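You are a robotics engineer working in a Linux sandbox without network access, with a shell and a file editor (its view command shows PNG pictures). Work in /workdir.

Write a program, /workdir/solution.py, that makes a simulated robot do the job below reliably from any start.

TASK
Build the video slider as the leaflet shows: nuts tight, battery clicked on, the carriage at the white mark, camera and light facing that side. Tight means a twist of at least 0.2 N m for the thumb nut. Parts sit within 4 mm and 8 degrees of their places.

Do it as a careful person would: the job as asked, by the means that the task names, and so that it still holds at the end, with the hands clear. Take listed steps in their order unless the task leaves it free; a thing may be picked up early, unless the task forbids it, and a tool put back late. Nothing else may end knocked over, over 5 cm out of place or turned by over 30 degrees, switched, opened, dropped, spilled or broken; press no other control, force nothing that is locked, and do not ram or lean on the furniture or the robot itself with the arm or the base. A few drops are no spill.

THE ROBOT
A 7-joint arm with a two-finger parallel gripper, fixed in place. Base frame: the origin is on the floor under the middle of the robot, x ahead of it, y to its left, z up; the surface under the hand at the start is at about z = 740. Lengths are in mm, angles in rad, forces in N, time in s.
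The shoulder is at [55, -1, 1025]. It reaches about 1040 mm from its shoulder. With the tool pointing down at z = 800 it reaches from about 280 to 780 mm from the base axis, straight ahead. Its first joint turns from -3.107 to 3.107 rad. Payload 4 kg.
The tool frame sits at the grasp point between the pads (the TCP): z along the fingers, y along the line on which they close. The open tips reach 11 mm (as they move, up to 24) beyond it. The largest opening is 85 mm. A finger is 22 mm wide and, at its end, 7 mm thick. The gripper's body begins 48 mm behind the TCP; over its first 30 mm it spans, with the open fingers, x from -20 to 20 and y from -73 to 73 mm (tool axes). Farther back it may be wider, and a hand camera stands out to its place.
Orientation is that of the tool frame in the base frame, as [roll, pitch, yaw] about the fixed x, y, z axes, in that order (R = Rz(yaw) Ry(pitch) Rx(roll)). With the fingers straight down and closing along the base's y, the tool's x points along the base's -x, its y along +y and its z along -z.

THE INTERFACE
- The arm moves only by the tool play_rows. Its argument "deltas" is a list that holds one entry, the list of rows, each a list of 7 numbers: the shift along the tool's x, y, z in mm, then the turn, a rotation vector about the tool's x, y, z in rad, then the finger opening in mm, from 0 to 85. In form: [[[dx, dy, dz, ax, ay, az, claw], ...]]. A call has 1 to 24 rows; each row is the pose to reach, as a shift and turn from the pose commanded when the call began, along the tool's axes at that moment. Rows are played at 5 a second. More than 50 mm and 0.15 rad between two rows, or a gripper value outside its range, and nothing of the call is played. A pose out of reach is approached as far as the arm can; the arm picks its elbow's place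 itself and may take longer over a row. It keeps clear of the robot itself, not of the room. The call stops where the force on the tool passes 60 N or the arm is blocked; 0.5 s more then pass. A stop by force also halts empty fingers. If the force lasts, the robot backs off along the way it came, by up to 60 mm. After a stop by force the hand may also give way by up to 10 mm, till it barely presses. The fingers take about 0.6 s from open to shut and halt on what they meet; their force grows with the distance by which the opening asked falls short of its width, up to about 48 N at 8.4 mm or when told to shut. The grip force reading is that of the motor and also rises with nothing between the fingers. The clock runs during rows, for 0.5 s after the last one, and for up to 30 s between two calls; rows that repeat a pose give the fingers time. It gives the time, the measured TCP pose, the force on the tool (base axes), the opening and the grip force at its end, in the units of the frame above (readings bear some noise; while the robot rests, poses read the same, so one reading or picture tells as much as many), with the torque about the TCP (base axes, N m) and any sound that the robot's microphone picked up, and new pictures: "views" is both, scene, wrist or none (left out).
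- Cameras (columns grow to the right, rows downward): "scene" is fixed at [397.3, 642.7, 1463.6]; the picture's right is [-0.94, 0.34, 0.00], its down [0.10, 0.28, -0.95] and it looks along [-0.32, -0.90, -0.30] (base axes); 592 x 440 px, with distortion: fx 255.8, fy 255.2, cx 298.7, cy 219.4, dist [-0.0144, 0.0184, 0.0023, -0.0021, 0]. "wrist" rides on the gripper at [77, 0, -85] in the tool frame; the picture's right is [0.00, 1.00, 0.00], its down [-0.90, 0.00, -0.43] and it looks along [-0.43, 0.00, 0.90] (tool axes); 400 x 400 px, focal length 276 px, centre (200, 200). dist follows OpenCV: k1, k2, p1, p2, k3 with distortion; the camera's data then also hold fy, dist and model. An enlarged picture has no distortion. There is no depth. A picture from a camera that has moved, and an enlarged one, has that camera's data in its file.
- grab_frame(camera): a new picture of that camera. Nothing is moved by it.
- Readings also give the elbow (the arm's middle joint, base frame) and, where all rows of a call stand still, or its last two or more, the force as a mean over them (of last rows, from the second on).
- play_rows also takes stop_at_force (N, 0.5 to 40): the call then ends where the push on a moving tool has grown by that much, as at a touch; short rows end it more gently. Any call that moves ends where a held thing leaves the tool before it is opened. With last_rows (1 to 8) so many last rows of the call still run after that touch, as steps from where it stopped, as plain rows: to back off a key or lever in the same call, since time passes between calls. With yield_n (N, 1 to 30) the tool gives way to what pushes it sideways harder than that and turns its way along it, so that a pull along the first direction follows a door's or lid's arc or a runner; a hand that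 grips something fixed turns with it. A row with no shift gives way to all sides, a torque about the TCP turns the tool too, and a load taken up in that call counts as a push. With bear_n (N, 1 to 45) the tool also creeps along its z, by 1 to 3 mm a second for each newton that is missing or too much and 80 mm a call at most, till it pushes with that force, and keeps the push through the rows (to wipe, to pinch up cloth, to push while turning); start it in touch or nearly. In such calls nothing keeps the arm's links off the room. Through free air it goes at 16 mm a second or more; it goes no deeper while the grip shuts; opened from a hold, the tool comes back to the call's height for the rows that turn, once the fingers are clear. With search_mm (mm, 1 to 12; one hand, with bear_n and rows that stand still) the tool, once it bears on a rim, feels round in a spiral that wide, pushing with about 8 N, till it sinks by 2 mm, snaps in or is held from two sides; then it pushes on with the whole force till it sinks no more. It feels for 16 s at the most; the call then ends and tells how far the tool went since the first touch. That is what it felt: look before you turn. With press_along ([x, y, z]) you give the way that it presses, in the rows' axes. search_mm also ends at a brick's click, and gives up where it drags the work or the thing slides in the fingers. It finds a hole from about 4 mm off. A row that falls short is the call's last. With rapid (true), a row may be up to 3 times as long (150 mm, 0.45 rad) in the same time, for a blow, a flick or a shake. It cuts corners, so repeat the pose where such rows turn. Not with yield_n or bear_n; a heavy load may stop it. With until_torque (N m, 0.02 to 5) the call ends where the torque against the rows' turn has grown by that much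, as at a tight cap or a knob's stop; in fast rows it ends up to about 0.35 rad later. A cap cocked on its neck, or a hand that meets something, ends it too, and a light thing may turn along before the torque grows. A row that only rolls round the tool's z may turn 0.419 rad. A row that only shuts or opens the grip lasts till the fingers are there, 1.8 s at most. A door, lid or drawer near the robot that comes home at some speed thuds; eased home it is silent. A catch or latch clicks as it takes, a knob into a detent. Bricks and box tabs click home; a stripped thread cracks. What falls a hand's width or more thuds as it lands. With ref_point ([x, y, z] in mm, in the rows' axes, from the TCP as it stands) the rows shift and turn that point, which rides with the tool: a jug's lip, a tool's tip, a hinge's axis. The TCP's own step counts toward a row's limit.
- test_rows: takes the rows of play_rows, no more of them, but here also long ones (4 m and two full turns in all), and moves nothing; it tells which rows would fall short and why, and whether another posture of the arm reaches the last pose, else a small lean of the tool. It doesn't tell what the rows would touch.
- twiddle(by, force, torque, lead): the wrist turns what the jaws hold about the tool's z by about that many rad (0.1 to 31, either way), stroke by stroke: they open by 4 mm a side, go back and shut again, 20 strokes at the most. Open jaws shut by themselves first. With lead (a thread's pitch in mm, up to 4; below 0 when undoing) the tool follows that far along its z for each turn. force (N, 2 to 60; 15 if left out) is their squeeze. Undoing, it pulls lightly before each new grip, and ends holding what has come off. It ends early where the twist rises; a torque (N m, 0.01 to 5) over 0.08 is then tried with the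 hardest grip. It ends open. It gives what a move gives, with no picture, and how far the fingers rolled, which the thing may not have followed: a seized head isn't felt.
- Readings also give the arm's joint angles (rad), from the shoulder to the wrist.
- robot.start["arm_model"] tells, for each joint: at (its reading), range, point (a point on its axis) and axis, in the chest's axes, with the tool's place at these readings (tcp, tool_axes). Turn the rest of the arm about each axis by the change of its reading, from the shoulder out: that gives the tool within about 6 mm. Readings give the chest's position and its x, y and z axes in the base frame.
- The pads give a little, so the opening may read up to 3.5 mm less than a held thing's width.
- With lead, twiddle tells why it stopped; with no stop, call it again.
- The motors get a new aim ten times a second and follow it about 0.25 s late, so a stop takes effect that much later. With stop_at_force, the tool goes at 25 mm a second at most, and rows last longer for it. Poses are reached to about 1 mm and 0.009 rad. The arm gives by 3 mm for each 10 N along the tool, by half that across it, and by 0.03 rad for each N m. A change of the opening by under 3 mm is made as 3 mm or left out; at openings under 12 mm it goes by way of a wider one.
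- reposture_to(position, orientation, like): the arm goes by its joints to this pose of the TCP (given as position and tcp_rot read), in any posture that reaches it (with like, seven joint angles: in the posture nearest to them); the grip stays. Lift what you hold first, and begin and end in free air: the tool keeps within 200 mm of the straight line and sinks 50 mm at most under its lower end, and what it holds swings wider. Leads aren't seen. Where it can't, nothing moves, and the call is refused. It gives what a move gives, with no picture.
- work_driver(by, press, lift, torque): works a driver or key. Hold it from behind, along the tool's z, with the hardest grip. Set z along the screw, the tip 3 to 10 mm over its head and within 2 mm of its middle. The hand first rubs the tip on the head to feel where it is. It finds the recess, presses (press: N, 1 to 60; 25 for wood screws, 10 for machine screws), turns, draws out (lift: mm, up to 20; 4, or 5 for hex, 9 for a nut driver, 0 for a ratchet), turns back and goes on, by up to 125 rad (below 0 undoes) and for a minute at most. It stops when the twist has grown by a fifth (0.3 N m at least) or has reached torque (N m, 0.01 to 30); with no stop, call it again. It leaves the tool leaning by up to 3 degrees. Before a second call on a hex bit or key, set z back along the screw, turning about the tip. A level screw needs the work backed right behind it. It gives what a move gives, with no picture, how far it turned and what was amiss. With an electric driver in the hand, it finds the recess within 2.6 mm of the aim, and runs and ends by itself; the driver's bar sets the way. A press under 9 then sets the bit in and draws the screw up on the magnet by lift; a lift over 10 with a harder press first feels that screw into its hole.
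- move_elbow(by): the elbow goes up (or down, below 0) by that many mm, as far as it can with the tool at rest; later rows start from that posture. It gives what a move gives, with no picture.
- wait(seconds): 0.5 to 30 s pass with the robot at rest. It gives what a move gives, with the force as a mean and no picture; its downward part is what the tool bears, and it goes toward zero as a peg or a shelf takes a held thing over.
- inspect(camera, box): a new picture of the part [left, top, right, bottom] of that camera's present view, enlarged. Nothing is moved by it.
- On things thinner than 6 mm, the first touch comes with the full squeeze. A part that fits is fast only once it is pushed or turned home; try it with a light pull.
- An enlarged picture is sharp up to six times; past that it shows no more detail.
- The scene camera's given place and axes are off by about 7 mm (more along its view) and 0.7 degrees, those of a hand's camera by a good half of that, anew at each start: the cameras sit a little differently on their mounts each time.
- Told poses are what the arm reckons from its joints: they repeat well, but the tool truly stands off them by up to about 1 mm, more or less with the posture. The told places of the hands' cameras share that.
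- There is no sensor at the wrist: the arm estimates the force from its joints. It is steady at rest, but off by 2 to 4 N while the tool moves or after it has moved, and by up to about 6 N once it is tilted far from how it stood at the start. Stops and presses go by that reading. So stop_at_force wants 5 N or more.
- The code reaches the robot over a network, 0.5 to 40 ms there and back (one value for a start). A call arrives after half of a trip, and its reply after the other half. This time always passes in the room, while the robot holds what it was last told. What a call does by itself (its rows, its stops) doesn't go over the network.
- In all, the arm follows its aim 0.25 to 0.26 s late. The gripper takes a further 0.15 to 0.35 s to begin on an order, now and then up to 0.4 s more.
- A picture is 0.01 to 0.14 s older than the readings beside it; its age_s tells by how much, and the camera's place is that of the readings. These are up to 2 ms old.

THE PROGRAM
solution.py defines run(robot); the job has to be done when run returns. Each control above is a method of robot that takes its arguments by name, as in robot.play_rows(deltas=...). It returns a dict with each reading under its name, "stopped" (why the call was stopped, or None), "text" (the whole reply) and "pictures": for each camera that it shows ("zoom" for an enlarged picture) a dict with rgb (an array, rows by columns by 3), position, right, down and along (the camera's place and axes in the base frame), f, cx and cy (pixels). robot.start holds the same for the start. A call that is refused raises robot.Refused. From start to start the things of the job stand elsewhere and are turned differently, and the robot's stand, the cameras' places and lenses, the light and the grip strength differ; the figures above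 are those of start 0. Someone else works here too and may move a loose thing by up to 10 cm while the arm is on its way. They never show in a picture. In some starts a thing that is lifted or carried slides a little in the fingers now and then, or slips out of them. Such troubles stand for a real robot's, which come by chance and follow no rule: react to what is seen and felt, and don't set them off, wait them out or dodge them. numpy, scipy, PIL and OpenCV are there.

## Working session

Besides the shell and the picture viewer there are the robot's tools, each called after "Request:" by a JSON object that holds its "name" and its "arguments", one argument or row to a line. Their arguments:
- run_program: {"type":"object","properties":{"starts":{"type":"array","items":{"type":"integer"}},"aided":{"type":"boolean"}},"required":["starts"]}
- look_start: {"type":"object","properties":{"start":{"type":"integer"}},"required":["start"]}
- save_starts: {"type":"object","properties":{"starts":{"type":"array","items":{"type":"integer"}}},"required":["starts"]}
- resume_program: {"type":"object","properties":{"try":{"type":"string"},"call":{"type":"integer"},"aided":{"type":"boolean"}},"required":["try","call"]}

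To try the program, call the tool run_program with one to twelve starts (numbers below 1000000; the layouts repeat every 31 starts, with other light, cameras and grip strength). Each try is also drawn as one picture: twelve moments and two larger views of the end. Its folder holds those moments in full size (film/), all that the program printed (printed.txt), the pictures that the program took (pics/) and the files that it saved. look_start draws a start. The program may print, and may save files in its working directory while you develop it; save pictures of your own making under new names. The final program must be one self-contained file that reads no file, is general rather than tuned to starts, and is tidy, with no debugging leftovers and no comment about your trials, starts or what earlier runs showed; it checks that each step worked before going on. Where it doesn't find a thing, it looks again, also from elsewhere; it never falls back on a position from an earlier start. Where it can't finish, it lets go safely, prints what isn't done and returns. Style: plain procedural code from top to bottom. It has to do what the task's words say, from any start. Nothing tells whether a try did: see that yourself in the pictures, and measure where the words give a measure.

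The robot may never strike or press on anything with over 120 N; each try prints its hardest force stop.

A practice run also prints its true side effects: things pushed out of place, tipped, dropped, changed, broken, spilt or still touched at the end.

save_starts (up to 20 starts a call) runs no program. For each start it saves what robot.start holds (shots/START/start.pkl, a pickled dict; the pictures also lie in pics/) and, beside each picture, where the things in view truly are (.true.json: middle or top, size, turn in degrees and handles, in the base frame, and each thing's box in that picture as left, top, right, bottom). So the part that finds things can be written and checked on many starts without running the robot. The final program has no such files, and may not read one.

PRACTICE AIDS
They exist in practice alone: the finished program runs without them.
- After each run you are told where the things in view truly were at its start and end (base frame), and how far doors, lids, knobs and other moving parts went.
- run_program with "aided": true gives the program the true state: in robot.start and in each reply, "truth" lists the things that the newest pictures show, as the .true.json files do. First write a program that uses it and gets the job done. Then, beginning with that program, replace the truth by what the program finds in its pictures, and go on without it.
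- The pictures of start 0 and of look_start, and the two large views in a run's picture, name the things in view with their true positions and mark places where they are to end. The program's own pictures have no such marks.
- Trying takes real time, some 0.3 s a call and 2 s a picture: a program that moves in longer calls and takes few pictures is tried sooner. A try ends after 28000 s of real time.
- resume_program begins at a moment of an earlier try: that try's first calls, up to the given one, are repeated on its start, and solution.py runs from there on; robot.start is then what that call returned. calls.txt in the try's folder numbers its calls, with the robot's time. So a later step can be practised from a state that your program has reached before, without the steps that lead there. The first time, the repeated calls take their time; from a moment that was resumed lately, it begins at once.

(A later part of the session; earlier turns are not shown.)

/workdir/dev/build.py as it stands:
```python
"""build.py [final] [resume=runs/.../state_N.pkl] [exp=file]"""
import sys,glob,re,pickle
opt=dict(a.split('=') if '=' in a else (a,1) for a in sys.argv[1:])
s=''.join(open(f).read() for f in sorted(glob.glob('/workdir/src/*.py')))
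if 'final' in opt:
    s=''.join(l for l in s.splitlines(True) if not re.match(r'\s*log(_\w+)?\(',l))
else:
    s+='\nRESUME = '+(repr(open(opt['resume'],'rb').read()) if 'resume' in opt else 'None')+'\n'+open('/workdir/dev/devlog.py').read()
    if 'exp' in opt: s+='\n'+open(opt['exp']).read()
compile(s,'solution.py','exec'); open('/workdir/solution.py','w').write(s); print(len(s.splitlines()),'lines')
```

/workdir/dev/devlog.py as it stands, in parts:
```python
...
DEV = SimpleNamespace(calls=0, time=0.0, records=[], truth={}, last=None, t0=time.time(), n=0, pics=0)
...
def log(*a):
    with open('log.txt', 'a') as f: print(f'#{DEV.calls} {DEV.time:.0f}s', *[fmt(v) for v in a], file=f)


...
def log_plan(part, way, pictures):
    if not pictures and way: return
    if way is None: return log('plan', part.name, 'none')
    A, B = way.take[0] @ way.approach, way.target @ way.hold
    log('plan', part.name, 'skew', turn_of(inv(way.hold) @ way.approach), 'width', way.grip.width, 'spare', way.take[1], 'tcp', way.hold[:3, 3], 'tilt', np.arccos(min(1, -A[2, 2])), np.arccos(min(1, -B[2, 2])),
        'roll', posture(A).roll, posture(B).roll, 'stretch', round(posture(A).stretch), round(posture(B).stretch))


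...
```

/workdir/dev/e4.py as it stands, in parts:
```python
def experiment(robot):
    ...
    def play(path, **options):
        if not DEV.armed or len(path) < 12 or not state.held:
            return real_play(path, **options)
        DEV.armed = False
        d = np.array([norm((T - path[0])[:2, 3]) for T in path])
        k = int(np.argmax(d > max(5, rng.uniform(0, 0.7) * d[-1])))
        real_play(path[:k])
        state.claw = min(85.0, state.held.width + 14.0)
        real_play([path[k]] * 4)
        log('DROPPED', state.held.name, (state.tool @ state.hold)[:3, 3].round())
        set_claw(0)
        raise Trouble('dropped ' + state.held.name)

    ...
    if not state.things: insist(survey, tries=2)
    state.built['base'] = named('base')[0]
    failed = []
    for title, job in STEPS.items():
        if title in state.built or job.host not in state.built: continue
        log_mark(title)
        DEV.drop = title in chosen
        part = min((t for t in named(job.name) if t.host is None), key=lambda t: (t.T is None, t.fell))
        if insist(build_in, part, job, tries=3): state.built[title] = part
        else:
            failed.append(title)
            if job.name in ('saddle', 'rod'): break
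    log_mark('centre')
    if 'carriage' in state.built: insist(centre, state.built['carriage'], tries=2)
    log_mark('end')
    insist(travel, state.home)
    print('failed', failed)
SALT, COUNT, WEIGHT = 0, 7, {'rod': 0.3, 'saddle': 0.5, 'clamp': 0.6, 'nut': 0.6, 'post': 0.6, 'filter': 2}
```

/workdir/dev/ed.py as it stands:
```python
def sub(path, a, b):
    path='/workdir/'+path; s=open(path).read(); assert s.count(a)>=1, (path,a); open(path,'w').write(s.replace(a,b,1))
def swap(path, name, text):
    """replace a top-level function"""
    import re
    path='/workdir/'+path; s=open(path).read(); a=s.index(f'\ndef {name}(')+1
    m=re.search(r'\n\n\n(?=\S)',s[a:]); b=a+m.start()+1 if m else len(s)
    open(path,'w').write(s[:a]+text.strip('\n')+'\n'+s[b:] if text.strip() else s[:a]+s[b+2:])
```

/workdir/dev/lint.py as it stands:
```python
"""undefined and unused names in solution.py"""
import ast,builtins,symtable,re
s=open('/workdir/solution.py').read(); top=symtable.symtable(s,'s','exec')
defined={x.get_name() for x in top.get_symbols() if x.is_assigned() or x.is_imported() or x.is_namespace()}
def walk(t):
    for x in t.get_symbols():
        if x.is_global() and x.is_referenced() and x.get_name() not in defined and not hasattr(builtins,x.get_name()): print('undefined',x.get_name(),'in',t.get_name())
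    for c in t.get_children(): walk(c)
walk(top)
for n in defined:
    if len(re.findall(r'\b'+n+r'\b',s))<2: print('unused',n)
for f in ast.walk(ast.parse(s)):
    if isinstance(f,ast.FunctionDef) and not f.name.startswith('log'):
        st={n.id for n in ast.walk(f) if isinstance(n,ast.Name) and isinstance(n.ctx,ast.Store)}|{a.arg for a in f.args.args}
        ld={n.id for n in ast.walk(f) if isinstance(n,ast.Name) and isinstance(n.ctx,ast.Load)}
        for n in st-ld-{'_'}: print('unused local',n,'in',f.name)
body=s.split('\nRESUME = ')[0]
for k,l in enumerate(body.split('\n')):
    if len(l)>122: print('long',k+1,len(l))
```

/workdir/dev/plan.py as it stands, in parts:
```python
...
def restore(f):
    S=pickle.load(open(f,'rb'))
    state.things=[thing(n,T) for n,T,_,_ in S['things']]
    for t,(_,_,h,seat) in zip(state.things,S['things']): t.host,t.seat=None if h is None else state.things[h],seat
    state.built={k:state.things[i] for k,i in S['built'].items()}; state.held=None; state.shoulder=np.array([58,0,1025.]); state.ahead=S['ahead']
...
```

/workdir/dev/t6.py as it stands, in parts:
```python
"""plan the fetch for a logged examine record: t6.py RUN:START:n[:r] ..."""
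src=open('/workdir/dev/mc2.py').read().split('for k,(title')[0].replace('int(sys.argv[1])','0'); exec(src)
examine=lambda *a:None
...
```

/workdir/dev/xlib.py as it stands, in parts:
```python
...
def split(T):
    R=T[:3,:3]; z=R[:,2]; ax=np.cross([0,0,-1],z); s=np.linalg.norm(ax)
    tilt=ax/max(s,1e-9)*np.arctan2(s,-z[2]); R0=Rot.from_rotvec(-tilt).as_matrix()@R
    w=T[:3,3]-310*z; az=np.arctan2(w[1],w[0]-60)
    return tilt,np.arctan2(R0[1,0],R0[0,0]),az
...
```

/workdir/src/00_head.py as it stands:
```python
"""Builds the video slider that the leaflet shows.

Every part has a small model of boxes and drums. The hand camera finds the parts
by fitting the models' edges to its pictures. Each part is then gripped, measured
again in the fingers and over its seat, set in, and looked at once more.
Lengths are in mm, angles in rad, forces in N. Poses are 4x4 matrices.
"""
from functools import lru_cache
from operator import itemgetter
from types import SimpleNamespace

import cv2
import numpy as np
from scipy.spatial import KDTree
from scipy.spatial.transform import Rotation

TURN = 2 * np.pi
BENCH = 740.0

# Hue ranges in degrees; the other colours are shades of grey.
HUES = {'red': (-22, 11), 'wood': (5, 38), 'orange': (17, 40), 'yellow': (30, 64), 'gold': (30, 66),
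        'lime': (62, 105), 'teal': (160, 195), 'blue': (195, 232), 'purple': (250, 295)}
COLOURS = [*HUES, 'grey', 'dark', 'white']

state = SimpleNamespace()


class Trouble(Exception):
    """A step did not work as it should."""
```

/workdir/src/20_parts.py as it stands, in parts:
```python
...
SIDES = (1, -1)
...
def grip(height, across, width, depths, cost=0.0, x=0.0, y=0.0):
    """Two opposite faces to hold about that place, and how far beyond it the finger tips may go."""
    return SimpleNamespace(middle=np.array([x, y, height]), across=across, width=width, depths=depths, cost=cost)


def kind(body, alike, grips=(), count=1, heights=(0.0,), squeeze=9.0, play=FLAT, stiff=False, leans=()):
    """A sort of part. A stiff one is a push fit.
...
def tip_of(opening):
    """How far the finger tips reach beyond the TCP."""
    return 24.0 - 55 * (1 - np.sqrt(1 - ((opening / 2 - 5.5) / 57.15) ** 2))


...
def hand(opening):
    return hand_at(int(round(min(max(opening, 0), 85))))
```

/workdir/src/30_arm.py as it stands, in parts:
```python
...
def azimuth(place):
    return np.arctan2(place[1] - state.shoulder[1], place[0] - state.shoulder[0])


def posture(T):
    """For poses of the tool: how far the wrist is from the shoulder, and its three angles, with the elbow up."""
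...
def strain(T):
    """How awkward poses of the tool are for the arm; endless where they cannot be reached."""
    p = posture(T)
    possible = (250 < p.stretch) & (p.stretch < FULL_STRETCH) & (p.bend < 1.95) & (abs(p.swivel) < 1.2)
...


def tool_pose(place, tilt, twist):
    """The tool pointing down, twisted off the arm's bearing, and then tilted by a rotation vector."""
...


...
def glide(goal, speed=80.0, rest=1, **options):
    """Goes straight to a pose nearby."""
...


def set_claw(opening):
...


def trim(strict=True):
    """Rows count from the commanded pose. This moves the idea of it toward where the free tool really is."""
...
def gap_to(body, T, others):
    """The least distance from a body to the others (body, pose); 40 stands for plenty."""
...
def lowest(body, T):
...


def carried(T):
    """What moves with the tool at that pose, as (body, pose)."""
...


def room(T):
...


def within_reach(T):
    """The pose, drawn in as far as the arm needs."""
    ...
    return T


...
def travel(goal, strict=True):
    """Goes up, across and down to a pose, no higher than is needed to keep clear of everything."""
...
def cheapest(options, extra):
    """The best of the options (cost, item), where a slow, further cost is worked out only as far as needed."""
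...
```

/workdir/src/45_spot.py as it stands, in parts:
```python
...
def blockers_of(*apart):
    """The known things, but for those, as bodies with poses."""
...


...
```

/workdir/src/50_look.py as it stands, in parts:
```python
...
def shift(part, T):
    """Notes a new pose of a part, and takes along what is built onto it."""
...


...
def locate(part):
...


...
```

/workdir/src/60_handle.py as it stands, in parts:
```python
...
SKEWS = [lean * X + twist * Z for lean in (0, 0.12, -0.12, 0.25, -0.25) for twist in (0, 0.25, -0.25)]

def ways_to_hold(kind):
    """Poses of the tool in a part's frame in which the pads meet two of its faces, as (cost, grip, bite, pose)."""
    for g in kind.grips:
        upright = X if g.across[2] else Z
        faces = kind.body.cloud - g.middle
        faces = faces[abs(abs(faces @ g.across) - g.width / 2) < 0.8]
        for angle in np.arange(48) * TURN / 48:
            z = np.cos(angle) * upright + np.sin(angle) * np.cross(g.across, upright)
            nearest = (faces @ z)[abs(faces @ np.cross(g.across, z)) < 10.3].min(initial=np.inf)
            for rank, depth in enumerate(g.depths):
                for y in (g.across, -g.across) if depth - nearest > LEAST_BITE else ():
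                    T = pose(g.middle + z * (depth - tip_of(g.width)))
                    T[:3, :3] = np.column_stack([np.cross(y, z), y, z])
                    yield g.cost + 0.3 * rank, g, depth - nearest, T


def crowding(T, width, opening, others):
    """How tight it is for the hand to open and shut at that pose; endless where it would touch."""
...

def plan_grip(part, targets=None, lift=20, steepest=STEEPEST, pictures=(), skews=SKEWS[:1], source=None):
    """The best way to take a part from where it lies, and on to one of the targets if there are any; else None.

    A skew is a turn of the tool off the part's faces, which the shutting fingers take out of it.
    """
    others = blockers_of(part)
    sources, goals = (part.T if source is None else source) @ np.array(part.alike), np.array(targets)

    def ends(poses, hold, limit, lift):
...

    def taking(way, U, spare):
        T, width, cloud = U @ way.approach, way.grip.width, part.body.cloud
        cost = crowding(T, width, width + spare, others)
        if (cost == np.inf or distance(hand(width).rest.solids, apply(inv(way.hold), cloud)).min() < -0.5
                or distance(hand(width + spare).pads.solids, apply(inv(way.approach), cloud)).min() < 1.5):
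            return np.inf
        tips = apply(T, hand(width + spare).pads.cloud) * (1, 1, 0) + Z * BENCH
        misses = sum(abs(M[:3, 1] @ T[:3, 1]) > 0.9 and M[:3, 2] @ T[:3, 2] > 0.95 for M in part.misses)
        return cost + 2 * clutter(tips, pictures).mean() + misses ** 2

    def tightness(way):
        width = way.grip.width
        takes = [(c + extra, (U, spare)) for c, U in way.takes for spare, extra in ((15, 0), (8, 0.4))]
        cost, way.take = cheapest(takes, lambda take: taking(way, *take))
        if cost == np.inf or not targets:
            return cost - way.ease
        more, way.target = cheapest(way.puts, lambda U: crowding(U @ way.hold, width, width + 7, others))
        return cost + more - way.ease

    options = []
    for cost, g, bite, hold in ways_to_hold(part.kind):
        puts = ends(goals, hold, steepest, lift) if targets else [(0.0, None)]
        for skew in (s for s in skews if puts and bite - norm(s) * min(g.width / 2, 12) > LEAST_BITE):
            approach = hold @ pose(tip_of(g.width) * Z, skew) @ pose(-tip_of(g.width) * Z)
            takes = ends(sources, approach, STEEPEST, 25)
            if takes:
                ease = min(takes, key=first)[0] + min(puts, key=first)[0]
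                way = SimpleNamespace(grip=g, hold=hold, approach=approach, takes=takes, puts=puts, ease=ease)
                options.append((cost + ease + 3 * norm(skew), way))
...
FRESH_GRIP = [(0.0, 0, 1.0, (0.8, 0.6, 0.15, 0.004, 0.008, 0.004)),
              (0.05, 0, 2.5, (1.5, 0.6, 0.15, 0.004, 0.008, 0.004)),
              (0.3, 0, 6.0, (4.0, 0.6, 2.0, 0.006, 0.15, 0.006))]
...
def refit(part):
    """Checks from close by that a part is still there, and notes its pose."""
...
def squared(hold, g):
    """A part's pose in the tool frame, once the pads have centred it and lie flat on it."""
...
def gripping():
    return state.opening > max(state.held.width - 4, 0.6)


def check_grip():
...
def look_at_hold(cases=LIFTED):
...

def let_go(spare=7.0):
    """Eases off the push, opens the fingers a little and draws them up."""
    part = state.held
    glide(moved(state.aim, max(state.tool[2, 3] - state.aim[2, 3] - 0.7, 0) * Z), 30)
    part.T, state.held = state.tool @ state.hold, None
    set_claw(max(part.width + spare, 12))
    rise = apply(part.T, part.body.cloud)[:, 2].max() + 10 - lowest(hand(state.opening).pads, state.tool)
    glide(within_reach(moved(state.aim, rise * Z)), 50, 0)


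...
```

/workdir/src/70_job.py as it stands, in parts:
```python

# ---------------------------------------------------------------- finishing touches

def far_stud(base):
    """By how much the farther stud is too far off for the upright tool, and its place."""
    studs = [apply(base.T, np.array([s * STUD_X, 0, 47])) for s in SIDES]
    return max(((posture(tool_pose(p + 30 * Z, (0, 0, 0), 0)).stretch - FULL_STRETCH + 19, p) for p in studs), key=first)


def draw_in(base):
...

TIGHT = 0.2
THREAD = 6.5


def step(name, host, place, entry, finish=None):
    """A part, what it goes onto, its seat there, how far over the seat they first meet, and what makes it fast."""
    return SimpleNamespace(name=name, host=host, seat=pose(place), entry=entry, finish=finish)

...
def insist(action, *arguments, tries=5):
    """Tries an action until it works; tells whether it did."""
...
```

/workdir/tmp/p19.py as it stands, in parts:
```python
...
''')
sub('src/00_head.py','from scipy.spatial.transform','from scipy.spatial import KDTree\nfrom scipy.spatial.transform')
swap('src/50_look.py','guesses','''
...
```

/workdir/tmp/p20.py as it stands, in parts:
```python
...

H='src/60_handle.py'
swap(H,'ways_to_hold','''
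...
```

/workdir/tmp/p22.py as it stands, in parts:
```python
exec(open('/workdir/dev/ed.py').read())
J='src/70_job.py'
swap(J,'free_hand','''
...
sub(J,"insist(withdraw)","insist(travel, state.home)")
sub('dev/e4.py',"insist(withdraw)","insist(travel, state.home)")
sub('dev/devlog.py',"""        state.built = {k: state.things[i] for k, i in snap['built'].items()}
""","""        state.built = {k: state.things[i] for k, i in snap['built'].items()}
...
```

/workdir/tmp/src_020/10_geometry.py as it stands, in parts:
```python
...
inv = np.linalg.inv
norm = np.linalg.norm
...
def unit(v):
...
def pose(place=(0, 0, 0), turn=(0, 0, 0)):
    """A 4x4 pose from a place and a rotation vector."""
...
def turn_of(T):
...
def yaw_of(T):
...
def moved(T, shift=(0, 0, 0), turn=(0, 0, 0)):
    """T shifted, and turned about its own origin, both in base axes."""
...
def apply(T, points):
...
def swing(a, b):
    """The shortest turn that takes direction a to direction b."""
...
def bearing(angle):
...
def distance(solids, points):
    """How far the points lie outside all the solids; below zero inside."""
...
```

```bash
cd /workdir; python3 dev/sum.py 22 | cut -c1-260 | sed 's/a move was stopped (stopped in //g; s/: the held thing left the tool; the commanded pose is now th[a-z ]*//g'; for s in 36 50; do grep -A12 "===== centre" runs/022_start$s/log.txt | cut -c1-140; done
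```

```text
022_start16 The slider is built. | #843 2013s ===== end real 2301 cpu 163
  #272 left clamp: #285 TROUBLE row 5| fit45 hold SLID clamp 0.87 [0.2 0 1.6] [0 11 -0] true 
  #312 right nut: staged
  #512 riser: #525 TROUBLE row 5| #539 TROUBLE row 5| #554 TROUB
  #704 microphone: 3 taps 
  #738 battery: #775 'snap'}
022_start17 The slider is built. | #767 1908s ===== end real 2225 cpu 155
  #663 battery: #699 'snap'}
022_start36 Not done: carriage at the white mark. | #868 2118s ===== end real 2410 cpu 211
  #461 carriage: #478 TROUBLE the carriage is no longer where it was | fit78 examine carriage 0.14 | fit81 hold SLID carriage 0.62 [0.6 0 -1.6] [-0 -2 -2] true 
  #527 level: 3 taps 
  #741 battery: #781 'snap'}
  #839 centre: #853 TROUBLE the carriage is off the white mark | #868 TROUBLE the carriage is off the white mark
022_start39 The slider is built. | #841 2028s ===== end real 2334 cpu 184
  #177 left saddle: #184 TROUBLE the saddle is no longer where it was | fit30 examine saddle 0.07
  #521 riser: staged
  #581 drive: fit97 hold SLID drive 0.83 [-0.3 0.1 2.2] [-0 1 -0] true 
  #683 light: fit121 hold SLID light 0.77 [-0 -0 6] [1 9 -1] true 
  #732 battery: #769 'snap'}
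022_start42 The slider is built. | #741 1836s ===== end real 2189 cpu 143
  #632 battery: #672 'snap'}
022_start45 The slider is built. | #820 2043s ===== end real 2380 cpu 185
  #255 right clamp: #264 TROUBLE the clamp is no longer where it was | fit38 examine clamp 0.00
  #444 carriage: #464 TROUBLE row 5
  #548 drive: fit91 hold SLID drive 0.80 [0 -0.1 3.7] [0 2 -0] true 
  #575 left post: 2 taps fit99 hold SLID post 0.82 [-0.1 -0.1 1.9] [0 -16 -0] true 
  #631 camera: 2 taps fit110 hold SLID camera 0.68 [-0.3 0 3.2] [-0 25 0] true 
  #659 light: fit117 hold SLID light 0.67 [-1 -0.1 4.4] [-0 47 1] true 
  #709 battery: fit129 hold SLID battery 0.76 [0.1 -0.1 2] [0 -7 -0] true  | #746 'snap'}
  #777 windscreen: fit141 hold SLID windscreen 0.66 [0.1 -0.1 -4.9] [0 28 -0] true 
022_start49 The slider is built. | #778 1942s ===== end real 2258 cpu 143
  #137 left saddle: fit23 hold SLID saddle 0.82 [0.1 -0 2.1] [0 1 -0] true 
  #239 right clamp: #252 TROUBLE row 5
  #279 left clamp: #294 TROUBLE row 5
  #664 battery: #703 'snap'}
022_start50 Not done: carriage at the white mark. | #840 2086s ===== end real 2385 cpu 190
  #178 left saddle: fit32 hold SLID saddle 0.78 [0.6 0 1.5] [-0 1 -2] true 
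  #312 left clamp: #325 TROUBLE row 5
  #461 carriage: fit75 hold SLID carriage 0.68 [2 -0 -1.2] [-0 -6 3] true 
  #518 riser: #531 TROUBLE row 1
  #557 drive: fit97 hold SLID drive 0.88 [-0 0 5.1] [-0 2 0] true 
  #634 camera: fit115 hold SLID camera 0.59 [0.5 -0 3.3] [2 48 -1] true 
  #660 light: 2 taps 
  #715 battery: fit134 hold SLID battery 0.79 [0.1 0 -1.6] [0 -8 0] true  | #752 'snap'}
  #810 centre: #825 TROUBLE the carriage is off the white mark | #840 TROUBLE the carriage is off the white mark
#839 2042s ===== centre real 2348 cpu 201
#848 2066s fit153 examine base q 0.90 [500.4 -485.8 739.7] 4 
#852 2075s fit154 examine carriage q 0.78 [499.3 -488.6 773.4] 2 
#852 2075s centre 2.76
#853 2078s TROUBLE the carriage is off the white mark
#863 2107s fit155 examine base q 0.93 [500 -486.1 739.7] 4 
#867 2116s fit156 examine carriage q 0.77 [499.5 -488.6 773.4] 2 
#867 2116s centre 2.22
#868 2118s TROUBLE the carriage is off the white mark
#868 2118s ===== end real 2410 cpu 211
#810 2006s ===== centre real 2317 cpu 176
#820 2034s fit149 examine base q 0.77 [499.8 -406.5 740.1] 4 
#824 2044s fit150 examine carriage q 0.70 [498.2 -408.6 775] 2 
#824 2044s centre 2.84
#825 2047s TROUBLE the carriage is off the white mark
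#835 2073s fit151 examine base q 0.77 [500.8 -406.2 740.4] 4 
#839 2083s fit152 examine carriage q 0.71 [498.8 -408.2 775.1] 2 
#839 2083s centre 2.89
#840 2086s TROUBLE the carriage is off the white mark
#840 2086s ===== end real 2385 cpu 190
```

```bash
cd /workdir && grep -h -A9 " STOP " runs/022_start16/log.txt | sed -n '12,22p' | cut -c1-150; for s in 16 45 49 50; do echo == $s; grep -B5 -A22 " STOP " runs/022_start$s/log.txt | grep -E " plan | grip |STOP|^opening|examine|hold|above" | cut -c1-150; done
```

```text
#525 1415s STOP stopped in row 5: the held thing left the tool; the commanded pose is now the measured one time: 1415.2
position: [688.9, -349.7, 798.9]
tcp_rot: [3.142, 0.127, -2.559]
wrist_force: [1.1, 0.9, 1.2]
torque: [-0.32, 0.17, -0.07]
opening: 26.9
gripper_force: 0.0
joint angles: [-0.513, 1.215, 0.192, 0.567, -0.305, 1.325, -1.915]
elbow: [401.2, -198.1, 1170.1]
joints allow a turn about the tool's z of: [1.222, -5.236]
--
== 16
#277 573s fit39 examine clamp q 0.93 [652 -278.6 739.8] 2 
#277 573s plan clamp skew [0 0 0] width 58.80 spare 15 tcp [-2.08 0 25.32] tilt 0.13 0.13 roll -0.90 -1.78 stretch 680 689
#283 585s grip clamp opening 58.90 width 58.80
#284 585s fit41 hold firm clamp 0.97 [-0.3 0.1 0] [0 -2 -0] true 
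#285 586s STOP stopped in row 5: the held thing left the tool; the commanded pose is now the measured one time: 586.5
opening: 50.4
#291 597s fit42 examine clamp q 0.92 [652 -279 739.7] 2 
#291 597s plan clamp skew [0 0 0] width 58.80 spare 15 tcp [-2.08 0 25.32] tilt 0.13 0.13 roll -0.88 -1.78 stretch 681 689
#297 611s grip clamp opening 58.90 width 58.80
#298 611s fit44 hold firm clamp 0.97 [-0.1 0.1 0] [1 0 -1] true 
#301 618s fit45 hold SLID clamp 0.87 [0.2 0 1.6] [0 11 -0] true 
#302 620s above [0.02 -0.48 29.41] [-3 2 1] F (0.80 -0.20 0.90) op 58.90 
#517 1398s fit79 examine riser q 0.99 [691.4 -347.7 739.5] 2 
#517 1398s plan riser skew [0 0 0] width 36 spare 15 tcp [-2.57 0 35.5] tilt 0.13 0.13 roll -1.97 1.39 stretch 705 678
#523 1413s grip riser opening 36.10 width 36
#524 1413s fit81 hold firm riser 0.98 [0.6 0.2 -0.1] [1 -3 -1] true 
#525 1415s STOP stopped in row 5: the held thing left the tool; the commanded pose is now the measured one time: 1415.2
opening: 26.9
#530 1425s fit82 examine riser q 0.98 [689.5 -352.6 739.4] 2 
#530 1425s plan riser skew [0 0 0] width 36 spare 15 tcp [-0 0 32.67] tilt 0.00 0.00 roll 1.32 -1.65 stretch 724 673
#536 1441s grip riser opening 36.10 width 36
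#537 1441s fit84 hold firm riser 1.00 [-0.1 0.1 -0] [-0 1 -0] true 
#539 1444s STOP stopped in row 5: the held thing left the tool; the commanded pose is now the measured one time: 1444.2
opening: 26.9
#545 1454s fit85 examine riser q 0.99 [684.7 -347.2 739.4] 2 
#545 1454s plan riser skew [0 0 0] width 36 spare 15 tcp [-0 0 32.67] tilt 0.00 0.00 roll -1.89 1.49 stretch 717 673
#551 1470s grip riser opening 36.10 width 36
#552 1470s fit87 hold firm riser 0.98 [-0.1 0.1 -0] [-1 -2 0] true 
#554 1473s STOP stopped in row 5: the held thing left the tool; the commanded pose is now the measured one time: 1473.2
opening: 26.9
#560 1485s fit88 examine riser q 0.99 [675.7 -351.3 739.4] 2 
#560 1485s plan riser skew [0 -0 0] width 36 spare 15 tcp [2.57 0 35.5] tilt 0.13 0.13 roll -1.29 -1.75 stretch 696 678
#565 1500s grip riser opening 36.10 width 36
#566 1500s fit90 hold firm riser 0.97 [-0.2 0.1 -0] [1 -1 -1] true 
#569 1506s fit91 hold firm riser 0.94 [0.1 -0 -0.1] [0 0 -0] true 
#570 1507s above [-0.3 -0.5 9.91] [3 2 -5] F (1.10 0.10 1.50) op 36.10 
== 45
#456 1303s fit66 examine carriage q 0.89 [350.8 -408.9 740] 2 
#456 1303s plan carriage skew [0 0 0] width 58.80 spare 15 tcp [-0 0 24.96] tilt 0.00 0.00 roll 1.64 1.61 stretch 504 604
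#461 1314s grip carriage opening 59.30 width 58.80
#462 1314s fit68 hold firm carriage 0.89 [0.5 -0.4 -0] [-0 2 -0] true 
#464 1318s STOP stopped in row 5: the held thing left the tool; the commanded pose is now the measured one time: 1317.7
opening: 49.9
#473 1336s fit69 examine base q 0.82 [474.6 -431.5 739.4] 4 
#477 1345s fit70 examine carriage q 0.90 [355.2 -413.7 739.9] 2 
#477 1345s plan carriage skew [0 0 0] width 58.80 spare 15 tcp [-0 0 24.96] tilt 0.00 0.00 roll 1.66 1.61 stretch 511 605
#482 1365s grip carriage opening 58.90 width 58.80
#483 1365s fit72 hold firm carriage 0.87 [0 -0.3 -0.1] [-0 0 1] true 
#486 1370s fit73 hold firm carriage 0.89 [0 -0 -0] [-0 -0 0] true 
== 49
#245 516s fit34 examine clamp q 0.99 [573.1 79.4 740.2] 2 
#245 516s plan clamp skew [0 0 0] width 58.80 spare 8 tcp [-0 0 22.46] tilt 0.00 0.00 roll 0.13 -1.00 stretch 522 646
#250 526s grip clamp opening 59.20 width 58.80
#251 526s fit36 hold firm clamp 0.94 [-0.1 -0.2 0] [-0 0 0] true 
#252 528s STOP stopped in row 5: the held thing left the tool; the commanded pose is now the measured one time: 527.7
opening: 50.0
#258 540s fit37 examine clamp q 0.99 [571.9 81.4 740.2] 2 
#258 540s plan clamp skew [0 0 0] width 58.80 spare 15 tcp [-0 0 22.46] tilt 0.00 0.00 roll 0.14 2.14 stretch 520 646
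#263 552s grip clamp opening 58.80 width 58.80
#264 552s fit39 hold firm clamp 0.98 [-0.2 -0.2 -0] [-0 1 0] true 
#268 563s fit40 hold firm clamp 0.89 [-0 0 0.2] [-0 3 0] true 
#269 565s above [0.28 -0.77 29.38] [4 1 -5] F (0.60 0.60 -0.30) op 58.80 
#286 603s fit43 examine clamp q 0.93 [317.3 86.1 740.4] 2 
#286 603s plan clamp skew [0 0 0] width 58.80 spare 15 tcp [-0 0 22.46] tilt 0.00 0.00 roll 2.15 1.62 stretch 276 547
#291 613s grip clamp opening 58.80 width 58.80
#292 613s fit45 hold firm clamp 0.94 [0 -0.2 -0] [-0 -0 1] true 
#294 616s STOP stopped in row 5: the held thing left the tool; the commanded pose is now the measured one time: 615.7
opening: 50.4
#300 630s fit46 examine clamp q 0.96 [318.3 83.5 740.3] 2 
#300 630s plan clamp skew [0 0 0] width 58.80 spare 15 tcp [-0 0 22.46] tilt 0.00 0.00 roll 1.96 1.62 stretch 276 547
#306 647s grip clamp opening 58.80 width 58.80
#307 647s fit48 hold firm clamp 0.95 [0 -0.2 -0] [0 -0 -0] true 
#310 654s fit49 hold firm clamp 0.92 [-0 -0 -0.1] [0 2 -0] true 
#311 656s above [0.49 0.05 28.56] [-4 7 1] F (-0.50 0.70 0.30) op 58.80 
== 50
#318 686s fit49 examine clamp q 0.93 [642.2 -192.2 740.3] 2 
#318 686s plan clamp skew [0 0 0] width 58.80 spare 15 tcp [-0 0 22.46] tilt 0.00 0.00 roll 0.76 1.21 stretch 615 640
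#323 694s grip clamp opening 58.90 width 58.80
#324 694s fit51 hold firm clamp 0.88 [0.5 -0.1 -0] [1 -2 -2] true 
#325 695s STOP stopped in row 5: the held thing left the tool; the commanded pose is now the measured one time: 695.3
opening: 48.4
#331 708s fit52 examine clamp q 0.95 [641.8 -192.3 740.3] 2 
#331 708s plan clamp skew [0 0 0] width 58.80 spare 15 tcp [-0 0 22.46] tilt 0.00 0.00 roll 0.76 1.21 stretch 615 640
#336 720s grip clamp opening 58.90 width 58.80
#337 720s fit54 hold firm clamp 0.92 [-0.4 0 -0] [-0 1 0] true 
#340 725s fit55 hold firm clamp 0.87 [0 0 -0.2] [-0 -2 0] true 
#341 727s above [0.44 -0.25 29.21] [4 -2 1] F (-0.70 1.00 0.90) op 58.90 
#523 1469s fit85 examine riser q 1.00 [680.1 -358.4 739.6] 2 
#523 1469s plan riser skew [0 -0 0] width 36 spare 15 tcp [2.57 0 35.5] tilt 0.13 0.13 roll 0.20 1.62 stretch 677 606
#528 1479s grip riser opening 36.00 width 36
#529 1479s fit87 hold firm riser 0.91 [-0 -0 -0.1] [0 7 -0] true 
#531 1481s STOP stopped in row 1: the held thing left the tool; the commanded pose is now the measured one time: 1481.4
opening: 25.1
#536 1490s fit88 examine riser q 1.00 [681 -358.5 739.6] 2 
#536 1490s plan riser skew [0 -0 0] width 36 spare 15 tcp [2.57 0 35.5] tilt 0.13 0.13 roll 0.24 1.62 stretch 678 606
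#541 1503s grip riser opening 36.00 width 36
#542 1503s fit90 hold firm riser 0.89 [0.2 -0.2 -0] [1 1 -1] true 
#546 1511s fit91 hold firm riser 0.83 [0.2 0.1 -0.5] [0 -1 -0] true 
#547 1513s above [-0.01 0.71 9.87] [-1 2 1] F (-2.70 0.50 -0.10) op 36.00 
```

```bash
cd /workdir && export OMP_NUM_THREADS=1 && cat > tmp/p23.py <<'E'
exec(open('/workdir/dev/ed.py').read())
J='src/70_job.py'
swap(J,'centre','''
def pushing_pose(carriage, out, way):
    """The pose in which the shut finger tips touch that end of the carriage and can push it that far; or None."""
    def tightness(T):
        gaps = [room(moved(T, RUN_UP * out + height * Z)) - 4 for height in (0, 20, 40, 60)]
        gaps += [gap_to(body, U, fixed) for body, U in carried(moved(T, -way * out))]
        return 3 / min(gaps) if min(gaps) > 1 else np.inf

    fixed = [(t.body, t.T) for t in state.things if t.T is not None and t is not carriage and not (t.host and t.host.host)]
    aside, options = np.cross(Z, out), []
    for offset, away, lean in product((0, 18, -18), (0, 0.2, 0.4, 0.7), (0, 0.5, -0.5, 1, -1, 1.6, -1.6)):
        spot = carriage.T[:3, 3] + carriage.body.high[0] * out + offset * aside + 17 * Z
        for twist in yaw_of(carriage.T) - azimuth(spot) + np.arange(4) * TURN / 4:
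            T = tool_pose(spot, swing(Z, unit(Z + away * out + lean * aside)), twist) @ pose(-tip_of(0) * Z)
            near_face = [p for p in apply(T, hand(0).pads.cloud) - spot if p[2] < 8 and abs(p @ aside + offset) < 29]
            T = moved(T, -(np.array(near_face) @ out).min() * out)
            options.append((strain(T) + away + abs(lean) + abs(offset) / 30, T))
    return cheapest(options, tightness)[1]


def centre(carriage):
    """Pushes the carriage back to the white mark, if the work on it has shifted it."""
    locate(carriage.host)
    for pushes_left in (3, 2, 1, 0):
        locate(carriage)
        offset = (inv(carriage.host.T) @ carriage.T)[0, 3]
        log('centre', offset)
        if abs(offset) < 1.8 or not pushes_left:
            break
        set_claw(0)
        out = np.sign(offset) * bearing(yaw_of(carriage.T))
        touch = pushing_pose(carriage, out, abs(offset))
        if touch is None:
            break
        travel(moved(touch, RUN_UP * out))
        glide(moved(touch, -(abs(offset) + 0.5) * out), 8, 3, stop_at_force=20)
        glide(moved(touch, RUN_UP * out), 30)
    if abs(offset) > 3.5:
        raise Trouble('the carriage is off the white mark')
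''')
sub(J,"finishing touches\n\n","finishing touches\n\nTIGHT = 0.2\nTHREAD = 6.5  # how far a nut runs down its stud\nRUN_UP = 8.0\n\n\n")
sub(J,"the job\n\nTIGHT = 0.2\nTHREAD = 6.5\n\n\n","the job\n\n")
sub(J,"tries=5","tries=8")
sub('src/00_head.py',"from operator","from itertools import product\nfrom operator")
E
python3 tmp/p23.py; cat > dev/t7.py <<'E'
__name__='x'
exec(open('/workdir/dev/plan.py').read())
for run in sorted(glob.glob('/workdir/runs/022_*')+glob.glob('/workdir/runs/01[89]_*')):
    fs=sorted(glob.glob(run+'/state_*.pkl'),key=lambda f:int(f.split('_')[-1][:-4]))
    if len(fs)<21: continue
    restore(fs[-1]); state.opening=0; c=state.built['carriage']; o=[]; t=time.time()
    for s in SIDES:
        out=s*bearing(yaw_of(c.T)); T=pushing_pose(c,out,4)
        if T is None: o.append('NONE'); continue
        L=inv(c.T)@T; o.append(f"z{L[:3,2].round(1)} y{L[:3,1].round(1)} tip{apply(L,tip_of(0)*Z).round()} room {room(moved(T,8*out)):.0f}")
    print(run[-11:],*o,f'{time.time()-t:.0f}s')
E
python3 dev/t7.py
```

```text
/018_start0 NONE z[ 0.4  0.  -0.9] y[0. 1. 0.] tip[-105.   -0.   17.] room 6 4s
018_start10 NONE z[ 0.4  0.  -0.9] y[0. 1. 0.] tip[-105.   -0.   17.] room 6 4s
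018_start11 NONE z[ 0.4  0.  -0.9] y[0. 1. 0.] tip[-105.   -0.   17.] room 6 4s
018_start13 NONE z[ 0.4  0.  -0.9] y[0. 1. 0.] tip[-105.   -0.   17.] room 6 4s
018_start14 NONE z[ 0.4  0.  -0.9] y[-0.  1.  0.] tip[-105.   -0.   17.] room 6 4s
018_start35 NONE z[ 0.4  0.  -0.9] y[-0.  1.  0.] tip[-105.   -0.   17.] room 6 4s
019_start12 NONE z[ 0.4  0.  -0.9] y[0. 1. 0.] tip[-105.   -0.   17.] room 6 4s
019_start15 NONE z[ 0.4 -0.  -0.9] y[-0.  1. -0.] tip[-105.    0.   17.] room 6 4s
019_start18 NONE z[ 0.4 -0.  -0.9] y[ 0.  1. -0.] tip[-105.    0.   16.] room 7 4s
019_start19 NONE z[ 0.4 -0.  -0.9] y[-0.  1. -0.] tip[-105.    0.   17.] room 6 4s
019_start32 NONE z[ 0.4 -0.  -0.9] y[ 0.  1. -0.] tip[-105.    0.   17.] room 6 4s
022_start16 NONE z[ 0.4  0.  -0.9] y[0. 1. 0.] tip[-105.   -0.   17.] room 6 4s
022_start17 NONE z[ 0.4  0.  -0.9] y[-0.  1.  0.] tip[-105.   -0.   16.] room 7 4s
022_start36 NONE z[ 0.4 -0.  -0.9] y[ 0.  1. -0.] tip[-105.    0.   16.] room 7 3s
022_start39 NONE z[ 0.4 -0.  -0.9] y[ 0.  1. -0.] tip[-105.    0.   17.] room 6 3s
022_start42 NONE z[ 0.4 -0.  -0.9] y[-0.  1. -0.] tip[-105.    0.   15.] room 6 4s
022_start45 NONE z[ 0.4 -0.  -0.9] y[ 0.  1. -0.] tip[-105.    0.   17.] room 6 4s
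022_start49 NONE z[ 0.4  0.  -0.9] y[-0.  1.  0.] tip[-105.   -0.   17.] room 6 4s
022_start50 NONE z[ 0.4  0.  -0.9] y[-0.  1.  0.] tip[-105.   -0.   16.] room 7 4s
```

```bash
cd /workdir && export OMP_NUM_THREADS=1 && cat > tmp/p24.py <<'E'
exec(open('/workdir/dev/ed.py').read())
J='src/70_job.py'; H='src/60_handle.py'
swap(J,'pushing_pose','')
sub('src/00_head.py',"from itertools import product\n","")
sub(J,"RUN_UP = 8.0\n","CARRIAGE_ENDS = [grip(15, Y, 58.8, (8, 4, 0), x=86 * s) for s in SIDES]\n")
swap(J,'centre','''
def centre(carriage):
    """Slides the carriage back to the white mark, by one of its ends, if the work on it has shifted it."""
    locate(carriage.host)
    for tries_left in (2, 1, 0):
        locate(carriage)
        offset = (inv(carriage.host.T) @ carriage.T)[0, 3]
        log('centre', offset)
        way = plan_grip(carriage, grips=CARRIAGE_ENDS) if abs(offset) > 1.8 and tries_left else None
        if not way:
            break
        grasp(carriage, way)
        glide(moved(state.aim, -offset * bearing(yaw_of(carriage.T))), 8, 3, stop_at_force=20)
        ungrasp(way)
    if abs(offset) > 3.5:
        raise Trouble('the carriage is off the white mark')
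''')
swap(H,'take','''
def ungrasp(way):
    set_claw(way.opening)
    glide(within_reach(moved(state.aim, way.back)))


def grasp(part, way):
    """Comes down on a part in the plane of the pads, and shuts the fingers on it."""
    def give_up(reason):
        part.misses.append(state.aim)
        ungrasp(way)
        raise Trouble(f'the fingers {reason} the {part.name}')

    shift(part, way.source)
    T, width = part.T @ way.approach, way.grip.width
    up = Z - T[2, 1] * T[:3, 1]
    way.back = up / up[2] * (apply(part.T, part.body.cloud)[:, 2].max() + 9 - lowest(hand(way.opening).pads, T))
    set_claw(way.opening)
    travel(within_reach(moved(T, way.back)))
    refit(part)
    if glide(part.T @ way.approach, stop_at_force=9)['stopped']:
        give_up('met something at')
    trim()
    set_claw(width - part.kind.squeeze)
    log('grip', part.name, 'opening', state.opening, 'width', width)
    if not max(width - 4.5, 0.6) < state.opening < width + 2.5 + 15 * norm(turn_of(inv(way.hold) @ way.approach)):
        give_up('missed')


def take(part, way):
    """Grips a part and lifts it clear of whatever it stands in."""
    grasp(part, way)
    state.held, state.hold, part.grip = part, squared(inv(state.tool) @ part.T, way.grip), way.grip
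    look_at_hold(FRESH_GRIP)
    part.depth = next((h for h in range(0, 60, 4) if gap_to(part.body, moved(part.T, h * Z), blockers_of(part)) > 2), 15)
    glide(within_reach(moved(state.aim, max(part.depth + 6, 24) * Z)), 40, 0)
    check_grip()
''')
sub(H,"state.held.width - 4","state.held.grip.width - 4")
sub(H,"max(part.width + spare, 12)","max(part.grip.width + 7, 12)")
sub(H,"def let_go(spare=7.0):","def let_go():")
sub(H,"def ways_to_hold(kind):","def ways_to_hold(body, grips):")
sub(H,"for g in kind.grips:","for g in grips:")
sub(H,"faces = kind.body.cloud - g.middle","faces = body.cloud - g.middle")
sub(H,"skews=SKEWS[:1], source=None):","skews=SKEWS[:1], source=None, grips=None):")
sub(H,"in ways_to_hold(part.kind):","in ways_to_hold(part.body, grips or part.kind.grips):")
sub(H,"""    def taking(way, U, spare):
        T, width, cloud = U @ way.approach, way.grip.width, part.body.cloud
        cost = crowding(T, width, width + spare, others)""","""    def taking(way, U, opening):
        T, width, cloud = U @ way.approach, way.grip.width, part.body.cloud
        cost = crowding(T, width, opening, others)""")
sub(H,"distance(hand(width + spare).pads.solids","distance(hand(opening).pads.solids")
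sub(H,"apply(T, hand(width + spare).pads.cloud)","apply(T, hand(opening).pads.cloud)")
sub(H,"""        takes = [(c + extra, (U, spare)) for c, U in way.takes for spare, extra in ((15, 0), (8, 0.4))]
        cost, way.take = cheapest(takes, lambda take: taking(way, *take))
""","""        takes = [(c + extra, (U, width + spare)) for c, U in way.takes for spare, extra in ((15, 0), (8, 0.4))]
        cost, best = cheapest(takes, lambda entry: taking(way, *entry))
        way.source, way.opening = best or (None, None)
""")
sub('dev/devlog.py',"way.take[0] @ way.approach","way.source @ way.approach")
sub('dev/devlog.py',"'spare', way.take[1]","'open', way.opening")
sub('dev/mc2.py',"way.take[0]","way.source")
sub('dev/e4.py',"state.held.width","state.held.grip.width")
sub('dev/t7.py',open('/workdir/dev/t7.py').read().split("t=time.time()\n")[1],"""    way=plan_grip(c,grips=CARRIAGE_ENDS)
    if not way: print(run[-11:],'NONE'); continue
    L=way.approach; T=c.T@L; state.opening=way.opening
    print(run[-11:],L[:3,2].round(2),L[:3,0].round(1),apply(L,tip_of(59)*Z).round(),way.opening,[round(room(moved(T,h*Z))) for h in (0,10,25,50,80,110)],round(float(posture(T).stretch)))
""")
E
python3 tmp/p24.py; python3 dev/t7.py | tail -9; grep -n "\.width" src/*.py | grep -v "g\.width\|grip\.width"
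```

```text
019_start32 [ 0.71  0.   -0.71] [-0.7  0.  -0.7] [-80.   0.   9.] 73.8 [6, 8, 8, 11, 18, 20] 637
022_start16 [-0.71  0.   -0.71] [ 0.7  0.  -0.7] [80.  0.  9.] 73.8 [6, 6, 6, 9, 14, 17] 714
022_start17 [ 0.71  0.   -0.71] [-0.7  0.  -0.7] [-80.   0.   9.] 73.8 [6, 8, 7, 11, 17, 19] 699
022_start36 [ 0.71  0.   -0.71] [-0.7  0.  -0.7] [-80.   0.   9.] 73.8 [7, 8, 7, 11, 17, 19] 696
022_start39 [ 0.71  0.   -0.71] [-0.7  0.  -0.7] [-80.   0.   9.] 73.8 [6, 8, 8, 11, 16, 18] 696
022_start42 [ 0.71  0.   -0.71] [-0.7  0.  -0.7] [-80.   0.   9.] 73.8 [7, 8, 8, 11, 17, 20] 692
022_start45 [ 0.71  0.   -0.71] [-0.7  0.  -0.7] [-80.   0.   9.] 73.8 [6, 7, 7, 11, 17, 18] 666
022_start49 [ 0.71  0.   -0.71] [-0.7  0.  -0.7] [-80.   0.   9.] 73.8 [6, 8, 8, 12, 18, 20] 558
022_start50 [ 0.71  0.   -0.71] [-0.7  0.  -0.7] [-80.   0.   9.] 73.8 [7, 8, 7, 12, 15, 16] 705
```

```bash
cd /workdir && cat > tmp/p25.py <<'E'
exec(open('/workdir/dev/ed.py').read())
sub('dev/e4.py',"max(5, rng.uniform(0, 0.7) * d[-1])","max(5, rng.uniform(0, 1) * min(170, 0.7 * d[-1]))")
sub('dev/e4.py',"    if 'carriage' in state.built: insist(centre","""    def offcentre(c):
        locate(c); way = plan_grip(c, grips=CARRIAGE_ENDS); grasp(c, way)
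        glide(moved(state.aim, rng.choice([-5, 5]) * bearing(yaw_of(c.T))), 8, 3, stop_at_force=20); log('slid', DEV.last['wrist_force']); ungrasp(way)
    if 'carriage' in state.built: insist(offcentre, state.built['carriage'], tries=1)
    if 'carriage' in state.built: insist(centre""")
sub('dev/e4.py',"= 0, 7, {'rod': 0.3,","= 1, 6, {'rod': 0.4,")
sub('dev/e4.py',"tries=3)","tries=4)")
E
python3 tmp/p25.py; python3 dev/build.py exp=dev/e4.py; python3 dev/lint.py; cp -r src tmp/src_023
```

```text
2240 lines
```

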